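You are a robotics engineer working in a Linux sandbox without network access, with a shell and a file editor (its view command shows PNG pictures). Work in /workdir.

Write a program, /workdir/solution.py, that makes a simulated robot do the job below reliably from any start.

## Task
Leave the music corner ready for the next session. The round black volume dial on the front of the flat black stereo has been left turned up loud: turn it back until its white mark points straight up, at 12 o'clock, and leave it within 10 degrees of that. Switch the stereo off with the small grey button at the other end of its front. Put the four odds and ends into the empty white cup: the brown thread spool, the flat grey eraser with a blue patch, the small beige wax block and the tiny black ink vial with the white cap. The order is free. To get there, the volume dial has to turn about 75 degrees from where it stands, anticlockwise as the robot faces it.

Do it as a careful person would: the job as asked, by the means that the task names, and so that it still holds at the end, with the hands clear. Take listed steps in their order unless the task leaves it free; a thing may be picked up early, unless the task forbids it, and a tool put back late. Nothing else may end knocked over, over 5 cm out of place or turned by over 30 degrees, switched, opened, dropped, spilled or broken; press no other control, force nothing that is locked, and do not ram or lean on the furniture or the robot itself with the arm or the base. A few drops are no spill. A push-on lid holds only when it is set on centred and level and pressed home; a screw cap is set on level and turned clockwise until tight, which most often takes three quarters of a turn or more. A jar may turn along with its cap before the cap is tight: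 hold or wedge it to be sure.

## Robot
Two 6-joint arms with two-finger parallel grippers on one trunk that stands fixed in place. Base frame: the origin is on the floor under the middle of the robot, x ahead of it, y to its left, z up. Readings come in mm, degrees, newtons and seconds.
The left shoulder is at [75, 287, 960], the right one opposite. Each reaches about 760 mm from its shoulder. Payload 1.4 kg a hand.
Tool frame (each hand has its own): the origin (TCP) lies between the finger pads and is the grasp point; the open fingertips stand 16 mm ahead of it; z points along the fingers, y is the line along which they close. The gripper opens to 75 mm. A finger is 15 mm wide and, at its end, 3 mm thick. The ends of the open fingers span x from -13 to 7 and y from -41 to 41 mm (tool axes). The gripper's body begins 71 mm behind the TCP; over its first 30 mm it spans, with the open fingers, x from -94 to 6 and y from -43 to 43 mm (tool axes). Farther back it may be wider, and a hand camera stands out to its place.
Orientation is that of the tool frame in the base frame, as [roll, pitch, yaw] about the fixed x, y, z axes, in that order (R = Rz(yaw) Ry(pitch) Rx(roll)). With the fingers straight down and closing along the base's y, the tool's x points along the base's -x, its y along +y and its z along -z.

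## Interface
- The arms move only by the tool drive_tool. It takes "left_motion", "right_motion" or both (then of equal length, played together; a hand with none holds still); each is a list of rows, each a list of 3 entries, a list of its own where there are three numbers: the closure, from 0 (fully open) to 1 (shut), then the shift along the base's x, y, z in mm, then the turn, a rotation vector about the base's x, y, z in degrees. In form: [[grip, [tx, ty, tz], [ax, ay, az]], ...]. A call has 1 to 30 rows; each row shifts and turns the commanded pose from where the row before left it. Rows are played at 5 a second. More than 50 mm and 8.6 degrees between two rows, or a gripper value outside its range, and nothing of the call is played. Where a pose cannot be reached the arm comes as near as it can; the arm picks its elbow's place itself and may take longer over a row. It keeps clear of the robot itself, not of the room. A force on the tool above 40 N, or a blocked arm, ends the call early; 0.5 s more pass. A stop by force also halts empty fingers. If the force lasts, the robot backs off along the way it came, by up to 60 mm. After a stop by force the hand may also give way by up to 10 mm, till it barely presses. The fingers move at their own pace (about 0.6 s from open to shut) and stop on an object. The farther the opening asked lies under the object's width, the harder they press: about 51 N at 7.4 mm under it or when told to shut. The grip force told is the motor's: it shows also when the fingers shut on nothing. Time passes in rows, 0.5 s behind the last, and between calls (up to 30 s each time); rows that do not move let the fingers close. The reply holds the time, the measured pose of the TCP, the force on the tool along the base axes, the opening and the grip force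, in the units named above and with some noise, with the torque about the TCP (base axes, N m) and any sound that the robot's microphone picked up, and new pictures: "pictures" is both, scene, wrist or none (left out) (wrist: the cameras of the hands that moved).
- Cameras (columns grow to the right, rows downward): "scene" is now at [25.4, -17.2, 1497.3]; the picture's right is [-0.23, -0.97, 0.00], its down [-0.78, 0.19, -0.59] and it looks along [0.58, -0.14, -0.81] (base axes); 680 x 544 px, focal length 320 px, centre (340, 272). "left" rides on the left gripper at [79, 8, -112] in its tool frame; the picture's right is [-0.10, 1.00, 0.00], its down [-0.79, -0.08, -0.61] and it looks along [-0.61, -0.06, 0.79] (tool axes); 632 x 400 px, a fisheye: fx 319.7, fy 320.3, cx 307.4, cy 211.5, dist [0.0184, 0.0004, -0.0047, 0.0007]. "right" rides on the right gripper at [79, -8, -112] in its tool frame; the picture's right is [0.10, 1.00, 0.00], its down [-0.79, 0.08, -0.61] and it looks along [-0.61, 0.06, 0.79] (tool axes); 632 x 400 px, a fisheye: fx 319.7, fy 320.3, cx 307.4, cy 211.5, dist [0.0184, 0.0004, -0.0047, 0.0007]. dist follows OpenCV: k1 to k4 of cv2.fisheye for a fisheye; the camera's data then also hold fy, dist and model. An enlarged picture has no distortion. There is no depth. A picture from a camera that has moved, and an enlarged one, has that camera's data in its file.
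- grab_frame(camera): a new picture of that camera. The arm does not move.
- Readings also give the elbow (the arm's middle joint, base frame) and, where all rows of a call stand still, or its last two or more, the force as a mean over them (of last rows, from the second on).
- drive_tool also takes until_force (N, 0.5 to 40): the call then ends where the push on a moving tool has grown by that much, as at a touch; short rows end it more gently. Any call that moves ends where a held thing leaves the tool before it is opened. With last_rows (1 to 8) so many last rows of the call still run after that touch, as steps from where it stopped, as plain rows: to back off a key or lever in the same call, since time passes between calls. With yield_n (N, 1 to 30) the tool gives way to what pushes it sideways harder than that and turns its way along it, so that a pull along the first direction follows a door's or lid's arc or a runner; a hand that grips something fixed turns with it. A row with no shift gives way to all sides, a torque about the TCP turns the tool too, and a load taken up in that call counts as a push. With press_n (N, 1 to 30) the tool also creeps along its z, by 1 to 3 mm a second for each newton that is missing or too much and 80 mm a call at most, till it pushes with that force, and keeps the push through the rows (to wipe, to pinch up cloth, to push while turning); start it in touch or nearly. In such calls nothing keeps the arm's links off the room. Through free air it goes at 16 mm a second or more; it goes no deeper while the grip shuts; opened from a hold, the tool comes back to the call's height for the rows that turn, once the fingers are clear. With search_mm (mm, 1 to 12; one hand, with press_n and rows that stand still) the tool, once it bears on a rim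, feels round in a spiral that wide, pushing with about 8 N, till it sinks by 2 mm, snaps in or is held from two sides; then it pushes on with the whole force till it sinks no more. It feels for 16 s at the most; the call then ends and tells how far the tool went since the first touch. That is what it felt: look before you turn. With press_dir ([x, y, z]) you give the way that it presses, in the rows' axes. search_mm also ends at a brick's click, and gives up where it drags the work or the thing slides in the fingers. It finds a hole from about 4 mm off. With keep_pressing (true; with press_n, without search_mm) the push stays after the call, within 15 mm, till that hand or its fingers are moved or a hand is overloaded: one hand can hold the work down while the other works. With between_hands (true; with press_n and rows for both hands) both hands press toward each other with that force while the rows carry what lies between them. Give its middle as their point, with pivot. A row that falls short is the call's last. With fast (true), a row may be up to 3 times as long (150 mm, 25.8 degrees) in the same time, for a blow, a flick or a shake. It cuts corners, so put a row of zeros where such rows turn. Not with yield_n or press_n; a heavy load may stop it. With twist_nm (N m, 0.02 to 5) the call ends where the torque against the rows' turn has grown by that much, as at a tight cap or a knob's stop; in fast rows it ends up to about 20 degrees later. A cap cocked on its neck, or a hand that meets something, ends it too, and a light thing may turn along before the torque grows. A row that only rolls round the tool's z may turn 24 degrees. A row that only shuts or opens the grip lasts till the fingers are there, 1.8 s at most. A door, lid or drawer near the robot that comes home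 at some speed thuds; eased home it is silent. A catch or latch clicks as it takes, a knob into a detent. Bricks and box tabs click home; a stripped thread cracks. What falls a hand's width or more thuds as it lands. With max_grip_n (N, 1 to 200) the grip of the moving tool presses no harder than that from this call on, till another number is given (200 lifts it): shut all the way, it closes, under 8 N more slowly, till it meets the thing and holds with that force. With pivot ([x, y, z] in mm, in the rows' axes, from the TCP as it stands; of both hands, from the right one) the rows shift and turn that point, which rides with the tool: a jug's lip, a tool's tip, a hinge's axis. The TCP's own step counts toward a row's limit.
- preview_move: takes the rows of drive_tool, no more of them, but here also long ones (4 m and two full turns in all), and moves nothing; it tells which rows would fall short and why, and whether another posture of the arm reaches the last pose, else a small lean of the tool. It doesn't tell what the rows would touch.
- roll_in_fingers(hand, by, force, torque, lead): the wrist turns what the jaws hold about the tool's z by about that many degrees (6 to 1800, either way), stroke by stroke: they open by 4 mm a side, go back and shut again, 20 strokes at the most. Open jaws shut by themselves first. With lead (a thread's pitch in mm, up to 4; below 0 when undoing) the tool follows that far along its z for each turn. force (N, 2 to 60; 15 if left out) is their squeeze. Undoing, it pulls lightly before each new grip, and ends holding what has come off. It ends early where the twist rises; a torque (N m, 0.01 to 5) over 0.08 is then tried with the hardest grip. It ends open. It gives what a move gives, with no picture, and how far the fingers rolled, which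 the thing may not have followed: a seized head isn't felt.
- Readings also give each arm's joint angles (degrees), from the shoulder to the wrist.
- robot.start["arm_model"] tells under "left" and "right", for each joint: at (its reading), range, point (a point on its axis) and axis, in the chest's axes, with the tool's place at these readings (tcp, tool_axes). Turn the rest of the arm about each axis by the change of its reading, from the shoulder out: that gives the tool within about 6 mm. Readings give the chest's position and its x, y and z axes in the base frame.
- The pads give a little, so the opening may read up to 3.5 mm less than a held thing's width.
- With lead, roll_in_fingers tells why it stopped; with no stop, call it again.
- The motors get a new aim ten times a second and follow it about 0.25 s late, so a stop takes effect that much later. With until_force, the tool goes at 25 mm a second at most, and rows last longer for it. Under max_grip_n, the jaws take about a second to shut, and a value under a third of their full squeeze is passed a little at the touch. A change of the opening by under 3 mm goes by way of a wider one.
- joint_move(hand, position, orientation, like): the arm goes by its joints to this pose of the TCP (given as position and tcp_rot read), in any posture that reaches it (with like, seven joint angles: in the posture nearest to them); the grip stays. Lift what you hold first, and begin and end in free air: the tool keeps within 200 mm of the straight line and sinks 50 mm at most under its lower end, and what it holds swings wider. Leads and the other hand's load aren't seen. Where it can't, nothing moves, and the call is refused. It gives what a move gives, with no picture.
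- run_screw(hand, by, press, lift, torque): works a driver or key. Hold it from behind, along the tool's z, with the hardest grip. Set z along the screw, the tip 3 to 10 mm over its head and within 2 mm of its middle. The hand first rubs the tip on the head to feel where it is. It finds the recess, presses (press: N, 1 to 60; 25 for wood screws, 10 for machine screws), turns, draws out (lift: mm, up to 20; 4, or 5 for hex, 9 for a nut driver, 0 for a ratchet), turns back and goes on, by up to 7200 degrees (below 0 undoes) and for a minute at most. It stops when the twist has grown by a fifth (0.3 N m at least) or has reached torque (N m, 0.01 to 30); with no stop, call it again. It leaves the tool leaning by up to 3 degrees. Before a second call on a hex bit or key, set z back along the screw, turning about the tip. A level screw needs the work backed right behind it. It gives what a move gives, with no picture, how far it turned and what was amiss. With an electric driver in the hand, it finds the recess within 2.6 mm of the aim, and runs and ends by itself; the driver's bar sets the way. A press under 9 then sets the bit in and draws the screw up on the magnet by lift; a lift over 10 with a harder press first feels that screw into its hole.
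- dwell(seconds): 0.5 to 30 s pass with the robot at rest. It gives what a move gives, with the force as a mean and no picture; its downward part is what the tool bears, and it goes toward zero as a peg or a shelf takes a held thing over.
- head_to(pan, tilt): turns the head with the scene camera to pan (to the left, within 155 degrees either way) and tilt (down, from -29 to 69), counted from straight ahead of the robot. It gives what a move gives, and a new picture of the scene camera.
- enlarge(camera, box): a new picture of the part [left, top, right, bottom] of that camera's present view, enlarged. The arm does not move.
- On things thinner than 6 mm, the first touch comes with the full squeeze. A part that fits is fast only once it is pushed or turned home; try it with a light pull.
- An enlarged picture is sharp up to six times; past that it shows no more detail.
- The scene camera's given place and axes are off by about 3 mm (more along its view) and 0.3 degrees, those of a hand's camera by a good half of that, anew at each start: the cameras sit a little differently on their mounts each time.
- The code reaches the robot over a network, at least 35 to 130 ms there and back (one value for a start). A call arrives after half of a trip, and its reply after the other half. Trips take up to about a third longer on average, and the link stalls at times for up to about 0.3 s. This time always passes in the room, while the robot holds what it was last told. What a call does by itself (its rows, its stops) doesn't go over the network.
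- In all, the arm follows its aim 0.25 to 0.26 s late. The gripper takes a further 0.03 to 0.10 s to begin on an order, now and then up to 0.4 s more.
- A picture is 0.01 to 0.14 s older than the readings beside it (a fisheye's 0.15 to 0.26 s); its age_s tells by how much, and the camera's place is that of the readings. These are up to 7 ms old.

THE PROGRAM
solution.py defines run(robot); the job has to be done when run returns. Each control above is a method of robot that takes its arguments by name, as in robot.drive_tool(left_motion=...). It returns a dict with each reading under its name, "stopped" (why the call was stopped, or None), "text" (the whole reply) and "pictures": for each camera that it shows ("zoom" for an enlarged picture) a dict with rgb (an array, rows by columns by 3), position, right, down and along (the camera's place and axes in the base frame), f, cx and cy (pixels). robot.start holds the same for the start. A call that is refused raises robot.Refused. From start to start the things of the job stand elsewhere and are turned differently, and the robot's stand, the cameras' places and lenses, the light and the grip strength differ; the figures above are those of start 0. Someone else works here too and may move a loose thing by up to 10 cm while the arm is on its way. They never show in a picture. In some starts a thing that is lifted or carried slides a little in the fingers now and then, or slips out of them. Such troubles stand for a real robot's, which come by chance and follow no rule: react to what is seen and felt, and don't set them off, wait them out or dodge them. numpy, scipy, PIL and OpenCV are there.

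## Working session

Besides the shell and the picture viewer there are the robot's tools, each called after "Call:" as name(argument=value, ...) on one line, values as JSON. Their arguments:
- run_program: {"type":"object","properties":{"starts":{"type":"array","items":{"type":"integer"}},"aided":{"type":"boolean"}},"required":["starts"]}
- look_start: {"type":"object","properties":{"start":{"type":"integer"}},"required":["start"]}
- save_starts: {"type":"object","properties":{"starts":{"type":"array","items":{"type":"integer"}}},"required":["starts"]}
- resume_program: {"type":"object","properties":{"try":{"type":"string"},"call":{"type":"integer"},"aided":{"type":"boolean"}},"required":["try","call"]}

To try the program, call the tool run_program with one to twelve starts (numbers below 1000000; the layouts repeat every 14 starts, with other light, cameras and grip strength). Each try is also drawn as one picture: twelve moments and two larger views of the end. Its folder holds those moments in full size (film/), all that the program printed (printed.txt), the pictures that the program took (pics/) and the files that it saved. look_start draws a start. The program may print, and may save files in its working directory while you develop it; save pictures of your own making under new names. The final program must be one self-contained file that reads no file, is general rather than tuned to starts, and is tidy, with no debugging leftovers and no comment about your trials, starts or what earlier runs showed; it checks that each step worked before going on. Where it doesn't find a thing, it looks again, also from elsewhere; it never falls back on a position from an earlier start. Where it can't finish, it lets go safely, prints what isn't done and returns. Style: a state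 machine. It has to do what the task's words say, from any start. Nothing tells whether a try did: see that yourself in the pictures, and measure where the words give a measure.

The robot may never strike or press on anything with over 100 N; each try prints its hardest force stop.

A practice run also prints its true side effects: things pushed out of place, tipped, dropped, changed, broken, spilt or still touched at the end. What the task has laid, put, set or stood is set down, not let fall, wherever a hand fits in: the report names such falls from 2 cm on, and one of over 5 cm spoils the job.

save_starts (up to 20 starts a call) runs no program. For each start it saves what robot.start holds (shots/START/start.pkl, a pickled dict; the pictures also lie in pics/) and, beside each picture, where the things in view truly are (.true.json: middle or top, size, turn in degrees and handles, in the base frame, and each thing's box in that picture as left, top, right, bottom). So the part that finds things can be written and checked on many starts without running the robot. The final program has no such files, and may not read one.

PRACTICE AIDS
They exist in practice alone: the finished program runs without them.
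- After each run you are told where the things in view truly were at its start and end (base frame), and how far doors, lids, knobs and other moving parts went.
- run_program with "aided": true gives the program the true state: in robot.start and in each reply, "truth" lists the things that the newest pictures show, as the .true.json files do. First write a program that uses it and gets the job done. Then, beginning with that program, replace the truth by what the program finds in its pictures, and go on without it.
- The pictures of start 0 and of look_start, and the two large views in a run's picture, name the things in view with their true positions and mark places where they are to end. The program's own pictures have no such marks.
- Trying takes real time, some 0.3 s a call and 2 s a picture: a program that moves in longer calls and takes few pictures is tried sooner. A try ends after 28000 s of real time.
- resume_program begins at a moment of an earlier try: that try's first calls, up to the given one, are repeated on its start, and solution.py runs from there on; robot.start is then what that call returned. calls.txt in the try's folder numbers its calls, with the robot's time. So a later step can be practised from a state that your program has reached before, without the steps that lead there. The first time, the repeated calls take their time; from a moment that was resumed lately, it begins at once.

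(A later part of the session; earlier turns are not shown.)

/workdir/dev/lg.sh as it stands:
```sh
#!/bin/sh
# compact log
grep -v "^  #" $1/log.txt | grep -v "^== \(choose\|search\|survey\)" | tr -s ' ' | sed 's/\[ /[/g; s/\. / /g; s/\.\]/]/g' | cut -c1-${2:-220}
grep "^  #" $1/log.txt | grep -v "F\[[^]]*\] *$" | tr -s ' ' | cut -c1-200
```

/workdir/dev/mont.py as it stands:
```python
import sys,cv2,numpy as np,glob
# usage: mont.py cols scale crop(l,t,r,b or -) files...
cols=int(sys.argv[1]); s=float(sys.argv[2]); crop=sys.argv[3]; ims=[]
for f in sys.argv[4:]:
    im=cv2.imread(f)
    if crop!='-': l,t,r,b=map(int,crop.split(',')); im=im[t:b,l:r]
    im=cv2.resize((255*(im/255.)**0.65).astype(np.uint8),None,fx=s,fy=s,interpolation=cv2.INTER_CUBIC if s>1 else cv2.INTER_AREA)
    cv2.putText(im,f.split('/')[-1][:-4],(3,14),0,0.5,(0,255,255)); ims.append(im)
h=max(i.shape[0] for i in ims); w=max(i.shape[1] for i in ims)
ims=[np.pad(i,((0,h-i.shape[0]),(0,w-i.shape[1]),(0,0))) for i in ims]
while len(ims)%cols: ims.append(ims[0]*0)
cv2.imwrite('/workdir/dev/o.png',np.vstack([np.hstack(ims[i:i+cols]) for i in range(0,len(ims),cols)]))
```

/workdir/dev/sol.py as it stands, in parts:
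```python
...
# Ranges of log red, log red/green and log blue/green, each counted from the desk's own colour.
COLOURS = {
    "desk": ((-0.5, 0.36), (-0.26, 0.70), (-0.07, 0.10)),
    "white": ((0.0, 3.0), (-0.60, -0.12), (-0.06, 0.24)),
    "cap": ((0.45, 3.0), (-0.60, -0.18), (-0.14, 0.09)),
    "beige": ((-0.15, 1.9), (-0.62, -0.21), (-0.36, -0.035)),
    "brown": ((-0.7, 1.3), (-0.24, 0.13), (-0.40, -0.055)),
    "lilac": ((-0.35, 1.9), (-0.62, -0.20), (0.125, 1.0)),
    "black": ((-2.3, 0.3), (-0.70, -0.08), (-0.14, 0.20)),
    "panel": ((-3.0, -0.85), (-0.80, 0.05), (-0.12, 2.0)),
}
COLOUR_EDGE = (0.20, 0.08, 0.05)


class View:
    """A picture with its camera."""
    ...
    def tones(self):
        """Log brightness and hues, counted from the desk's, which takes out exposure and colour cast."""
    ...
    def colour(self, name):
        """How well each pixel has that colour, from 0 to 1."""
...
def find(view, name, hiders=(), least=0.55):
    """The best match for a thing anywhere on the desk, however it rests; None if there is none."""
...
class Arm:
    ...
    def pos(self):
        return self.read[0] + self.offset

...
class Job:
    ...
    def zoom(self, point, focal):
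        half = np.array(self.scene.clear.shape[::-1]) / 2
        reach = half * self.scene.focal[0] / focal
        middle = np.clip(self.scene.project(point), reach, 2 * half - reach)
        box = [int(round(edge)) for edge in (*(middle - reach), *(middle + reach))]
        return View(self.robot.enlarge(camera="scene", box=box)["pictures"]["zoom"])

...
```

View /workdir/runs/014_start3/film.png

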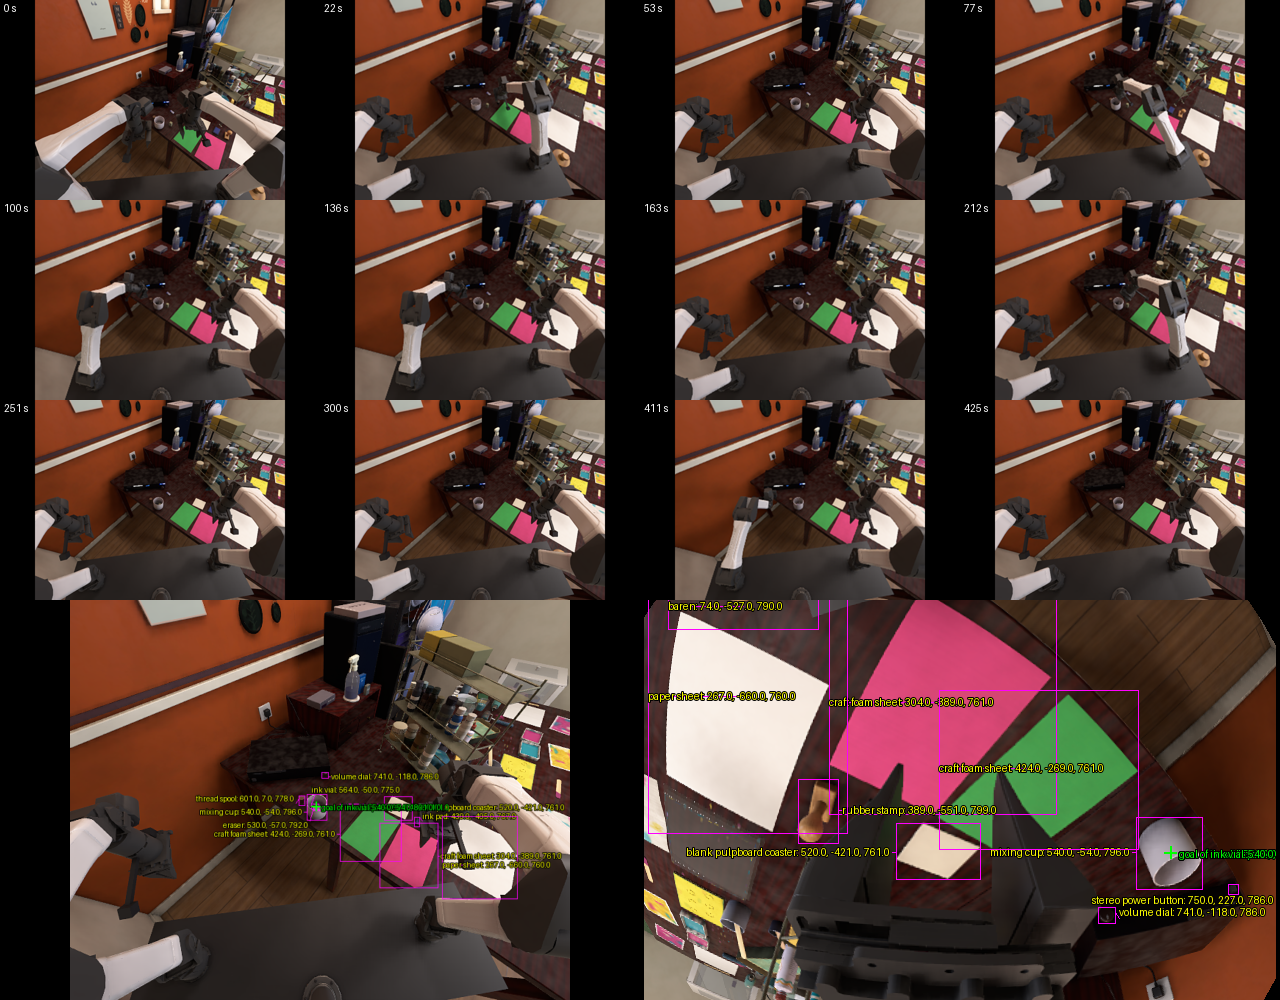

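```bash
cd /workdir; ls runs/014_start3/pics | grep png | head -50 | tr '\n' ' '; sed -n '/== carry vial/,/== withdraw vial/p' runs/014_start3/log.txt | cut -c1-200
```

```text
000_left.png 000_right.png 000_scene.png 003_scene.png 004_zoom.png 005_zoom.png 006_zoom.png 011_right.png 016_right.png 029_right.png 034_right.png 041_right.png 046_scene.png 047_zoom.png 048_zoom.png 049_zoom.png 054_right.png 059_right.png 079_scene.png 080_zoom.png 081_zoom.png 082_zoom.png 087_left.png 091_scene.png 092_zoom.png 093_zoom.png 094_zoom.png 099_left.png 103_scene.png 104_zoom.png 105_zoom.png 106_zoom.png 111_left.png 115_scene.png 116_zoom.png 117_zoom.png 118_zoom.png 123_left.png 127_scene.png 128_zoom.png 129_zoom.png 130_zoom.png 135_left.png 138_scene.png 139_zoom.png 140_zoom.png 141_zoom.png 146_left.png 149_scene.png 150_zoom.png == carry vial call 21
PLAN plan_place right [542.5 -25.9 808. ] [53. 38.  0.] gap 29 open 28 above 22
  #22 r n10 g1.00 d[-22.8 175.6 -15. ] -> [521.9 -60.8 902.1] w21.3 G17.3 F[-7.4 -3.1  0. ] 
LOOK True [ 1.4 -0.3 -1.1] [-4.5 -5.5  2.6]
THERE cup True 0.93 [0.8 0.8] (T[535 -34 796])
  #25 r n2 g1.00 d[25.9 37.9  0.7] -> [547.1 -22.2 902.9] w21.3 G16.8 F[-11.8  -5.8  -1.8] 
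  #26 r n2 g1.00 d[  0.    0.  -35.8] -> [548.1 -20.5 871.3] w21.3 G16.6 F[-1.9 -1.   0.5] 
LOOK True [ 1.1 -0.3 -1.1] [-4.  -5.7  2.4]
THERE cup True 0.87 [1.4 0.5] (T[535 -34 796])
  #29 r n1 g1.00 d[ 0.7  1.2 -6. ] -> [548.7 -19.8 863.1] w21.3 G16.2 F[-1.1 -0.6  1.6] 
SETTLED [-0.  -0.9  2.3]
== release vial call 29
  #30 r n1 g1.00 d[ 0.   0.7 -8. ] -> [550.  -18.7 857.6] w21.3 G16.0 F[-2.4 -0.8  2.1] 
  #31 r n1 g1.00 d[-1.  -0.2 -8. ] -> [549.  -19.  848.5] w21.3 G16.4 F[3.7 1.3 0.9] 
  #32 r n1 g1.00 d[-0.2  0.1 -8. ] -> [549.  -18.  841.1] w21.3 G16.2 F[-2.4 -1.7  2.6] 
  #33 r n1 g1.00 d[-0.2 -0.7 -8. ] -> [553.4 -16.3 838.9] w21.3 G15.9 F[5.5 1.2 2.5] 
ADVANCED miss [ 4.7  2.6 33.3] lag [ 6.4  2.3 13.3] vial[554. -13. 837.] t8 [818.0, 856.0]  cup[537. -32. 799.] t4 [759.0, 838.0] 
  #35 r n2 g0.63 d[0. 0. 0.] -> [554.1 -16.3 837.8] w27.8 G0.0 F[-0.1 -0.4  1.7] 
== withdraw vial call 35
```

```bash
cd /workdir; for s in 0 7; do echo "--- $s"; sh dev/lg.sh runs/014_start$s 190 | grep -v "^TRUTH\|^LOOK True\|^==\|^SETTLED\|^SURVEY"; done
```

```text
--- 0
PLAN vial approach right [507.2 -273.2 782.5] [22 32 0] gap 15 open 50 
THERE vial True 0.88 [0.1 0 ] (T[509 -268 777])
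THERE vial True 0.84 [0.1 0.1] (T[509 -268 777])
ADVANCED miss [-0.2 0.1 0.5] lag [1.7 -1.4 5.7] 
PLAN plan_place right [572 -197.1 809.3] [11 42 0] gap 27 open 28 above 24
THERE cup True 0.95 [1 0.4] (T[556 -196 796])
THERE cup True 0.88 [0 0.5] (T[556 -196 796])
ADVANCED miss [0.1 0.4 0.3] lag [0 0 5.7] vial[577 -191 806] t10 [787.0, 826.0] cup[556 -196 796] t0 [760.0, 832.0] 
PLAN spool approach right [564.5 -34.1 791 ] [28 32 0] gap 36 open 54 
THERE spool True 0.73 [0 0.5] (T[566 -28 778])
THERE spool True 0.72 [-0.1 0.2] (T[566 -28 778])
ADVANCED miss [-0.4 -0 -1.1] lag [1.3 -0.6 8.6] 
PLAN plan_place right [543.6 -209.7 825.7] [35 14 0] gap 62 open 32 above 32
THERE cup True 0.88 [-0.8 -0.4] (T[556 -196 796])
THERE cup True 0.87 [-0.1 -0.1] (T[556 -196 796])
ADVANCED miss [-0.7 -0.1 0.9] lag [0.5 -1.5 5.9] spool[541 -205 818] t18 [796.0, 841.0] cup[556 -196 796] t0 [760.0, 832.0] 
PLAN wax approach right [487.8 -116.6 802.4] [-31 28 0] gap 43 open 50 
THERE wax True 0.85 [0.5 -0.2] (T[491 -116 783])
THERE wax True 0.86 [0.2 0 ] (T[491 -116 783])
ADVANCED miss [-0.2 -0.3 -0.3] lag [1.7 0.9 5.8] 
PLAN plan_place right [550.2 -191 824.2] [71 34 0] gap 49 open 29 above 20
THERE cup True 0.92 [-0.2 -0.5] (T[555 -197 796])
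THERE cup True 0.84 [0.1 0.6] (T[555 -197 796])
ADVANCED miss [0.4 -0 -0.6] lag [0.9 -1.7 5.2] wax[551 -180 807] t6 [783.0, 832.0] cup[555 -197 796] t0 [760.0, 832.0] 
PLAN eraser shift_cup right [668 -195.2 778.1] [28 40 0] gap 7 open 73 [-20.8 12 0 ]
THERE cup True 0.93 [-0.6 -0.2] (T[554 -197 796])
THERE cup True 0.91 [-0.1 0 ] (T[554 -197 796])
ADVANCED miss [0.8 0.3 0.1] lag [1.6 -2.4 6.9] 
ADVANCED miss [2.5 0.4 2.6] lag [5.9 -2 9.8] 
PLAN eraser approach right [669.7 -197.3 782.7] [64 49 -12] gap 16 open 50 
THERE eraser True 0.96 [0.1 0.2] (T[671 -189 766])
THERE eraser True 0.92 [0.2 0.6] (T[671 -189 766])
ADVANCED miss [0 -0.2 1.2] lag [2.6 -2.2 9.5] 
PLAN plan_place right [538.2 -191.9 823.7] [1 46 0] gap 39 open 31 above 38
THERE cup True 0.92 [0.8 0 ] (T[534 -184 796])
THERE cup True 0.91 [-0.2 0.2] (T[534 -184 796])
ADVANCED miss [4.9 2 4.7] lag [6.6 2.7 13.2] eraser[551 -185 815] t13 [806.0, 824.0] cup[538 -183 796] t0 [760.0, 832.0] 
PLAN dial shift_cup None [-4.4 -25.7 0 ]
THERE cup True 0.92 [-0.6 -0.2] (T[538 -183 796])
THERE cup True 0.92 [-0.4 0 ] (T[538 -183 796])
ADVANCED miss [0 0.4 -1 ] lag [1.2 -1.8 5.8] 
ADVANCED miss [2.3 0.2 3.1] lag [-2.9 0.5 5.1] 
PLAN dial reach_dial right [694.3 -153.8 792.5] [-9 53 -12] gap 14 open 45 
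ADVANCED miss [1.3 -0.2 1 ] lag [-1.4 0.4 5 ] 
SWUNG True off [0.5 0.5 -0.6] rot [-17.9 0.2 -0.4] w 30.7 ['57.5']
SWUNG True off [-1.5 -1.9 -15.2] rot [-1.2 1.1 0.1] w 44.6 ['57.5']
SWUNG True off [-2.2 -0.2 -7.5] rot [-16.7 1.5 -0.1] w 29.8 ['42.2']
SWUNG True off [-0.3 -1.4 -4.1] rot [-0.8 0.9 0.2] w 44.9 ['42.1']
SWUNG True off [-0.6 1.8 -0.3] rot [-17.2 1.4 -0.4] w 30.6 ['26.0']
SWUNG True off [1.2 0.2 2.8] rot [-0.6 1 0.4] w 45.5 ['25.9']
SWUNG True off [0.1 2.3 2.1] rot [-16.7 1 -0.2] w 30.5 ['10.1']
PLAN dial reach_dial right [694.6 -153.8 792.5] [-9 53 -12] gap 14 open 45 
ADVANCED miss [0.4 -0 0.8] lag [-2.9 0.1 4.3] 
SWUNG True off [0.6 0.2 0.6] rot [-8.1 -0.1 -0.4] w 30.7 ['2.3']
PLAN button press left [695.3 184.9 792.3] [-90 67 67] gap 18 open 0 
LOOK False [1.8 2.4 -0.3] [3.8 -6.9 -6.7]
ADVANCED miss [-3.7 0.6 0.2] lag [-1.7 -1.1 7.9] 
 #296 l n1 g1.00 d[ 3. -0.2 -0.3] -> [699.9 192.4 799.1] w0.2 G9.8 F[-8.7 1.8 3.7] heard: click
--- 7
PLAN vial approach right [502.7 -271.2 782.5] [52 32 0] gap 14 open 50 
THERE vial True 0.91 [0.1 0.2] (T[509 -269 777])
THERE vial True 0.93 [0 0.1] (T[509 -269 777])
ADVANCED miss [0.7 -0.2 -0.2] lag [2.9 -2.2 6.1] 
PLAN plan_place right [553.6 -126.4 808 ] [66 38 0] gap 29 open 28 above 24
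THERE cup True 0.93 [0 2.1] (T[549 -139 796])
THERE cup True 0.86 [-0.4 1 ] (T[549 -139 796])
ADVANCED miss [-0.1 0.3 1 ] lag [0.9 -0.1 7.3] vial[557 -120 807] t6 [789.0, 825.0] cup[549 -139 796] t0 [760.0, 832.0] 
PLAN spool approach right [559.6 -26.6 791.4] [11 28 0] gap 14 open 54 
THERE spool True 0.90 [-0.2 -0.4] (T[566 -28 778])
THERE spool True 0.89 [-0.1 -0.1] (T[566 -28 778])
ADVANCED miss [0.9 0.3 0.1] lag [2.7 2.2 10.6] 
PLAN plan_place right [554.9 -145.3 814.9] [-42 30 0] gap 42 open 31 above 26
THERE cup True 0.89 [0.2 -0.9] (T[549 -138 796])
THERE cup True 0.87 [-0.2 0.5] (T[549 -138 796])
ADVANCED miss [1.1 0.2 1 ] lag [3.5 -1.7 3.8] spool[565 -152 810] t2 [791.0, 828.0] cup[549 -139 796] t0 [760.0, 832.0] 
PLAN wax approach right [480.6 -211.5 802.4] [-12 28 0] gap 14 open 50 
THERE wax True 0.95 [-0.2 0.1] (T[488 -214 783])
THERE wax True 0.94 [0.1 0 ] (T[488 -214 783])
ADVANCED miss [-0.3 -0.2 0 ] lag [2 0.2 -0.7] 
PLAN plan_place right [523.5 -140.6 838.2] [6 26 0] gap 71 open 28 above 33
THERE cup True 0.93 [-1 0.1] (T[551 -141 796])
THERE cup True 0.91 [-0.6 0.2] (T[551 -141 796])
ADVANCED miss [0.8 0.3 0.9] lag [2 0.4 1.7] wax[531 -141 821] t2 [798.0, 845.0] cup[551 -141 796] t0 [760.0, 832.0] 
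PLAN eraser approach right [703.5 -249.1 777.2] [11 48 0] gap 17 open 73 
THERE eraser True 0.96 [-0.2 0 ] (T[712 -250 766])
THERE eraser True 0.92 [0 0.2] (T[712 -250 766])
ADVANCED miss [0.4 0 -0.3] lag [2.6 -2.1 4.2] 
PLAN plan_place right [547.3 -140.5 831.5] [18 30 0] gap 59 open 54 above 47
THERE cup True 0.94 [-1.1 0 ] (T[551 -141 796])
THERE cup True 0.92 [-0.2 0.2] (T[551 -141 796])
ADVANCED miss [0.6 0.6 -1.1] lag [1.7 -1.1 0.5] eraser[551 -140 819] t19 [808.0, 829.0] cup[551 -141 796] t0 [760.0, 832.0] 
PLAN dial shift_cup None [-12 20.8 0 ]
THERE cup True 0.93 [-1 0] (T[551 -141 796])
THERE cup True 0.91 [-0.4 -0.1] (T[551 -141 796])
ADVANCED miss [-0.4 -0.3 -1.3] lag [2.2 -2.5 2.1] 
ADVANCED miss [2.9 1.4 2.9] lag [-0.3 -2.4 1 ] 
PLAN dial reach_dial right [691.5 -156.2 792.7] [10 52 24] gap 15 open 45 
ADVANCED miss [-0 -0 -0.4] lag [-0.4 -2.1 1.2] 
SWUNG True off [2.6 1.4 -0.4] rot [-15.6 -0.5 -0.1] w 30.8 ['59.4']
SWUNG True off [2 2.3 1.2] rot [-0.7 -0.1 -0.1] w 44.9 ['62.6']
SWUNG True off [3.3 1.7 -2.3] rot [-15.1 -0.7 -0.4] w 31.0 ['46.6']
SWUNG True off [1.6 3.1 0.5] rot [-0.5 -0.1 -0.4] w 45.2 ['46.7']
SWUNG True off [1.7 1.7 -3.9] rot [-15.3 -0.5 -0.4] w 31.1 ['30.0']
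SWUNG True off [1.7 2.2 1 ] rot [-0.6 -0.5 -0.3] w 45.3 ['30.0']
SWUNG True off [2.3 1.6 -1.4] rot [-15.4 -0.8 -0.4] w 30.9 ['12.7']
SWUNG True off [0.9 2.8 1.5] rot [-0.9 -0.4 -0.2] w 45.1 ['14.6']
SWUNG True off [2.6 2 -1.6] rot [-15.3 -0.6 -0.6] w 31.3 ['-1.6']
PLAN button press left [691.8 192.8 792.3] [-89 67 67] gap 18 open 0 
LOOK False [1.3 -0.1 5 ] [1.6 5 -1.6]
ADVANCED miss [-8.7 -0.4 0.3] lag [-0.6 -2.6 6.5] 
 #58 r n12 g1.00 d[ 1.2 0.7 136.1] -> [562.9 -33.4 917.6] w24.0 G16.6 F[-3.7 -1.1 0.7] right hand out of reach, approached as far as the arm can: row 12 (row 12: the arm can't take that pose from this
 #241 l n1 g1.00 d[3. 0.4 0.2] -> [693.6 187.6 794.2] w0.8 G0.0 F[-5.2 0.5 1.2] heard: click
```

```bash
cd /workdir; python3 dev/mont.py 2 1 - runs/014_start3/pics/087_left.png runs/014_start3/pics/034_right.png runs/014_start3/pics/041_right.png runs/014_start3/pics/082_zoom.png
```

```text
(no output)
```

View /workdir/dev/o.png

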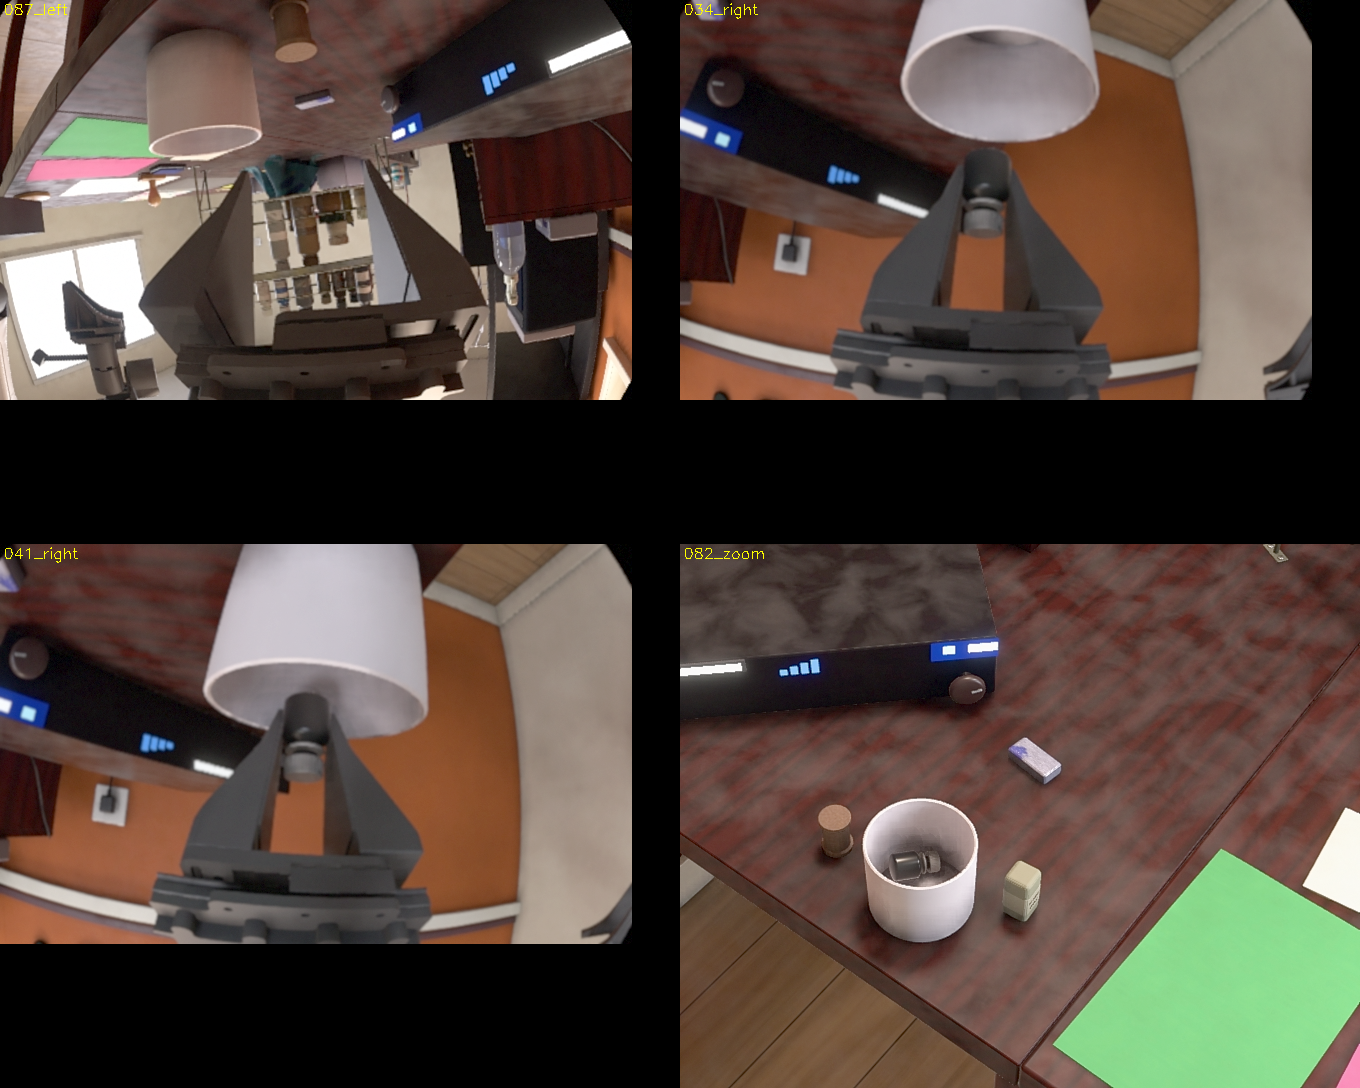

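```bash
cd /workdir; cat dev/pl.py; cat runs/014_start3/pics/087_left.json | head -c 900; cat > dev/c5.py <<'E'
import sys,json; sys.path.insert(0,'/workdir/dev')
from sol import *
from PIL import Image
np.set_printoptions(precision=2,suppress=True,linewidth=200)
def load(f):
    d=json.load(open(f[:-4]+'.json')); d['rgb']=np.array(Image.open(f).convert('RGB')); return View(d)
if __name__=='__main__':
    v=load('/workdir/runs/014_start3/pics/087_left.png')
    for p in [(295,50),(295,25),(285,15),(305,15),(295,5),(330,30),(265,20),(300,75)]: print(p,v.rgb[p[1],p[0]],v.tones[p[1],p[0]],v.colour('brown')[p[1],p[0]],v.colour('desk')[p[1],p[0]])
E
python3 dev/c5.py
```

```text
import geo, numpy as np, time, sys
from sol import *
np.set_printoptions(precision=0,suppress=True,linewidth=200)
NM={'cup':'mixing cup','wax':'wax block','spool':'thread spool','vial':'ink vial','eraser':'eraser'}
class Fake(Arm):
    def __init__(s,side): s.side=side; s.bend=np.eye(3); s.offset=np.zeros(3)
A,L=Fake('right'),Fake('left')
def ang(R): return np.array([heading(np.cross(R[:,1],Z)),np.degrees(np.arccos(-R[2,2])),np.degrees(np.arcsin(R[2,1]))]).astype(int)
def world(s):
    th=geo.layout(s); D=np.array(th['volume dial']['centre'])+[-1.3,0,0]
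    T={n:Thing(n,np.array([*th[NM[n]]['centre'][:2],DESK+KINDS[n].size[2]/2]),spin(Z,th[NM[n]]['yaw'] if n in('wax','eraser') else 0)) for n in NM}
    for n,o in (('dial',[0,0,0]),('case',[140,171,10]),('button',[8,345,0])): T[n]=Thing(n,D+o,np.eye(3))
    return T
if __name__=='__main__':
  for s in range(14):
    T=world(s); taken=[]; line=f'{s:2d} '; t0=time.time()
    for n in sys.argv[1].split(','):
        t=T.pop(n); p=plan_pick(A,t,list(T.values())); arm=A
        if p is None or p.gap<10:
            q=plan_pick(L,t,list(T.values()))
            if q is not None and (p is None or q.gap>p.gap): p,arm=q,L; line+='|LEFT'
        if p is None: line+=f'|{n} NONE'; continue
        w=p.width; load=held(t,p.pos,p.rot,w)
        r=plan_place(arm,load,w,T['cup'],taken,[x for k,x in T.items() if k!='cup'],n==sys.argv[1].split(',')[3:4])
        line+=f'|{n[:2]}{ang(p.rot)}w{w}/{p.opening:.0f} g{p.gap:.0f}'
        if r is None: line+=' NOPLACE'; continue
        q,spot,above=r; taken.append((spot,{'wax':14,'spool':13,'vial':11}.get(n,20),t.kind.size[2]))
        line+=f'>{ang(q.rot)} r{norm(spot):.0f} f{above:.0f}'
    t1=time.time(); p=plan_pinch(A,T['dial'],[T['cup'],T['case']]); b=plan_press(L,T['button'],[T['cup'],T['case']])
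    print(line,f'{t1-t0:.1f}s', '' if len(sys.argv)<3 else (p and (ang(p.rot),round(p.gap),round(p.opening)), b and (ang(b.rot),round(b.gap)), round(time.time()-t1,1)))
{"position": [544.7, 179.3, 883.7], "right": [0.9562, 0.284, 0.0707], "down": [-0.0644, -0.0313, 0.9974], "along": [0.2855, -0.9583, -0.0116], "f": 319.7, "cx": 307.4, "cy": 211.5, "fy": 320.3, "dist": [0.0184, 0.0004, -0.0047, 0.0007], "model": "fisheye", "age_s": 0.252}(295, 50) [117.  76.  55.] [ 0.56  0.08 -0.19] 1.0 0.0
(295, 25) [43. 19.  9.] [-0.36  0.32 -0.4 ] 0.0 0.0
(285, 15) [37. 19. 10.] [-0.48  0.23 -0.31] 0.0 0.0
(305, 15) [34. 12.  6.] [-0.57  0.49 -0.31] 0.0 0.0
(295, 5) [26. 11.  5.] [-0.78  0.33 -0.34] 0.0 0.0
(330, 30) [60. 31. 27.] [-0.06  0.25  0.01] 0.0 1.0
(265, 20) [38. 26. 23.] [-0.49  0.01  0.02] 0.0 0.5415325
(300, 75) [57. 27. 23.] [-0.11  0.33 -0.01] 0.0 1.0
```

```bash
cd /workdir; cat > dev/c6.py <<'E'
from c5 import *
import glob,sol
old=COLOURS['brown']
fs=[]
for d in sorted(glob.glob('/workdir/runs/01[2-4]*')+glob.glob('/workdir/runs/007*')):
    z=[f for f in sorted(glob.glob(d+'/pics/*zoom.png')) if 1000<json.load(open(f[:-4]+'.json'))['f']<1300]
    if z: fs.append(z[0])
for f in fs:
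    out=[]
    for box in (old,((-0.9,1.3),(-0.24,0.5),(-0.55,-0.10)),((-0.9,1.3),(-0.24,0.5),(-0.55,-0.075))):
        COLOURS['brown']=box; v=load(f); t=find(v,'spool',least=0.3)
        out.append(t and f'{t.pos[:2].round()} {t.score:.2f}')
    print(f.split('/')[3],out)
E
cd dev; python3 c6.py
```

```text
007_start30 ['[534.  11.] 0.91', '[533.  11.] 0.91', '[533.  11.] 0.91']
007_start31 ['[604.   8.] 0.67', '[603.   8.] 0.67', '[603.   8.] 0.68']
007_start32 ['[536.   5.] 0.88', '[536.   6.] 0.76', '[537.   5.] 0.83']
007_start33 ['[564. -25.] 0.88', '[563. -24.] 0.89', '[564. -25.] 0.91']
007_start34 ['[605.   8.] 0.84', '[605.   9.] 0.89', '[605.   8.] 0.87']
007_start35 ['[575. -33.] 0.88', '[574. -33.] 0.79', '[575. -33.] 0.86']
007_start36 ['[579.  45.] 0.88', '[578.  46.] 0.77', '[579.  46.] 0.83']
007_start37 ['[528.   8.] 0.89', '[528.   9.] 0.86', '[528.   8.] 0.87']
007_start39 ['[568. -31.] 0.90', '[569. -30.] 0.87', '[569. -30.] 0.89']
007_start40 ['[572. -34.] 0.86', '[572. -34.] 0.76', '[572. -34.] 0.83']
007_start41 ['[519.  10.] 0.92', '[519.  10.] 0.88', '[519.  10.] 0.90']
007_start52 ['[598.   8.] 0.91', '[598.   8.] 0.90', '[598.   8.] 0.88']
012_start2 ['[544.   6.] 0.91', '[544.   6.] 0.91', '[544.   6.] 0.89']
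013_start1 ['[536.  11.] 0.92', '[536.  11.] 0.89', '[536.  11.] 0.91']
013_start4 ['[533.   4.] 0.91', '[533.   5.] 0.86', '[533.   5.] 0.89']
014_start0 ['[569. -32.] 0.83', '[569. -31.] 0.70', '[568. -31.] 0.76']
014_start3 ['[603.   5.] 0.67', '[602.   5.] 0.66', '[603.   5.] 0.66']
014_start7 ['[564. -26.] 0.91', '[564. -26.] 0.88', '[564. -26.] 0.90']
```

```bash
cd /workdir; python3 - <<'E'
import re
def sub(f,a,b):
    s=open(f).read(); assert s.count(a)==1,(f,a,s.count(a)); open(f,'w').write(s.replace(a,b))
f='parts/p1_base.py'
s=open(f).read()
i=s.index('COLOURS = {'); j=s.index('COLOUR_EDGE =')
s=s[:i]+'''COLOURS = {
    "desk": [((-0.5, 0.36), (-0.26, 0.70), (-0.07, 0.10))],
    "white": [((0.0, 3.0), (-0.60, -0.12), (-0.06, 0.24))],
    "cap": [((0.45, 3.0), (-0.60, -0.18), (-0.14, 0.09))],
    "beige": [((-0.15, 1.9), (-0.62, -0.21), (-0.36, -0.035))],
    "brown": [((-0.7, 1.3), (-0.24, 0.13), (-0.40, -0.055)),  # in the light
              ((-1.1, 0.5), (-0.10, 0.55), (-0.70, -0.17))],  # in the shade
    "lilac": [((-0.35, 1.9), (-0.62, -0.20), (0.125, 1.0))],
    "black": [((-2.3, 0.3), (-0.70, -0.08), (-0.14, 0.20))],
    "panel": [((-3.0, -0.85), (-0.80, 0.05), (-0.12, 2.0))],
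}
'''+s[j:]
open(f,'w').write(s)
E
grep -n "COLOURS" parts/*.py
```

```text
parts/p2_vision.py:4:COLOURS = {
parts/p2_vision.py:85:            low, high = np.array(COLOURS[name], np.float32).TTraceback (most recent call last):
  File "<stdin>", line 6, in <module>
ValueError: substring not found
```

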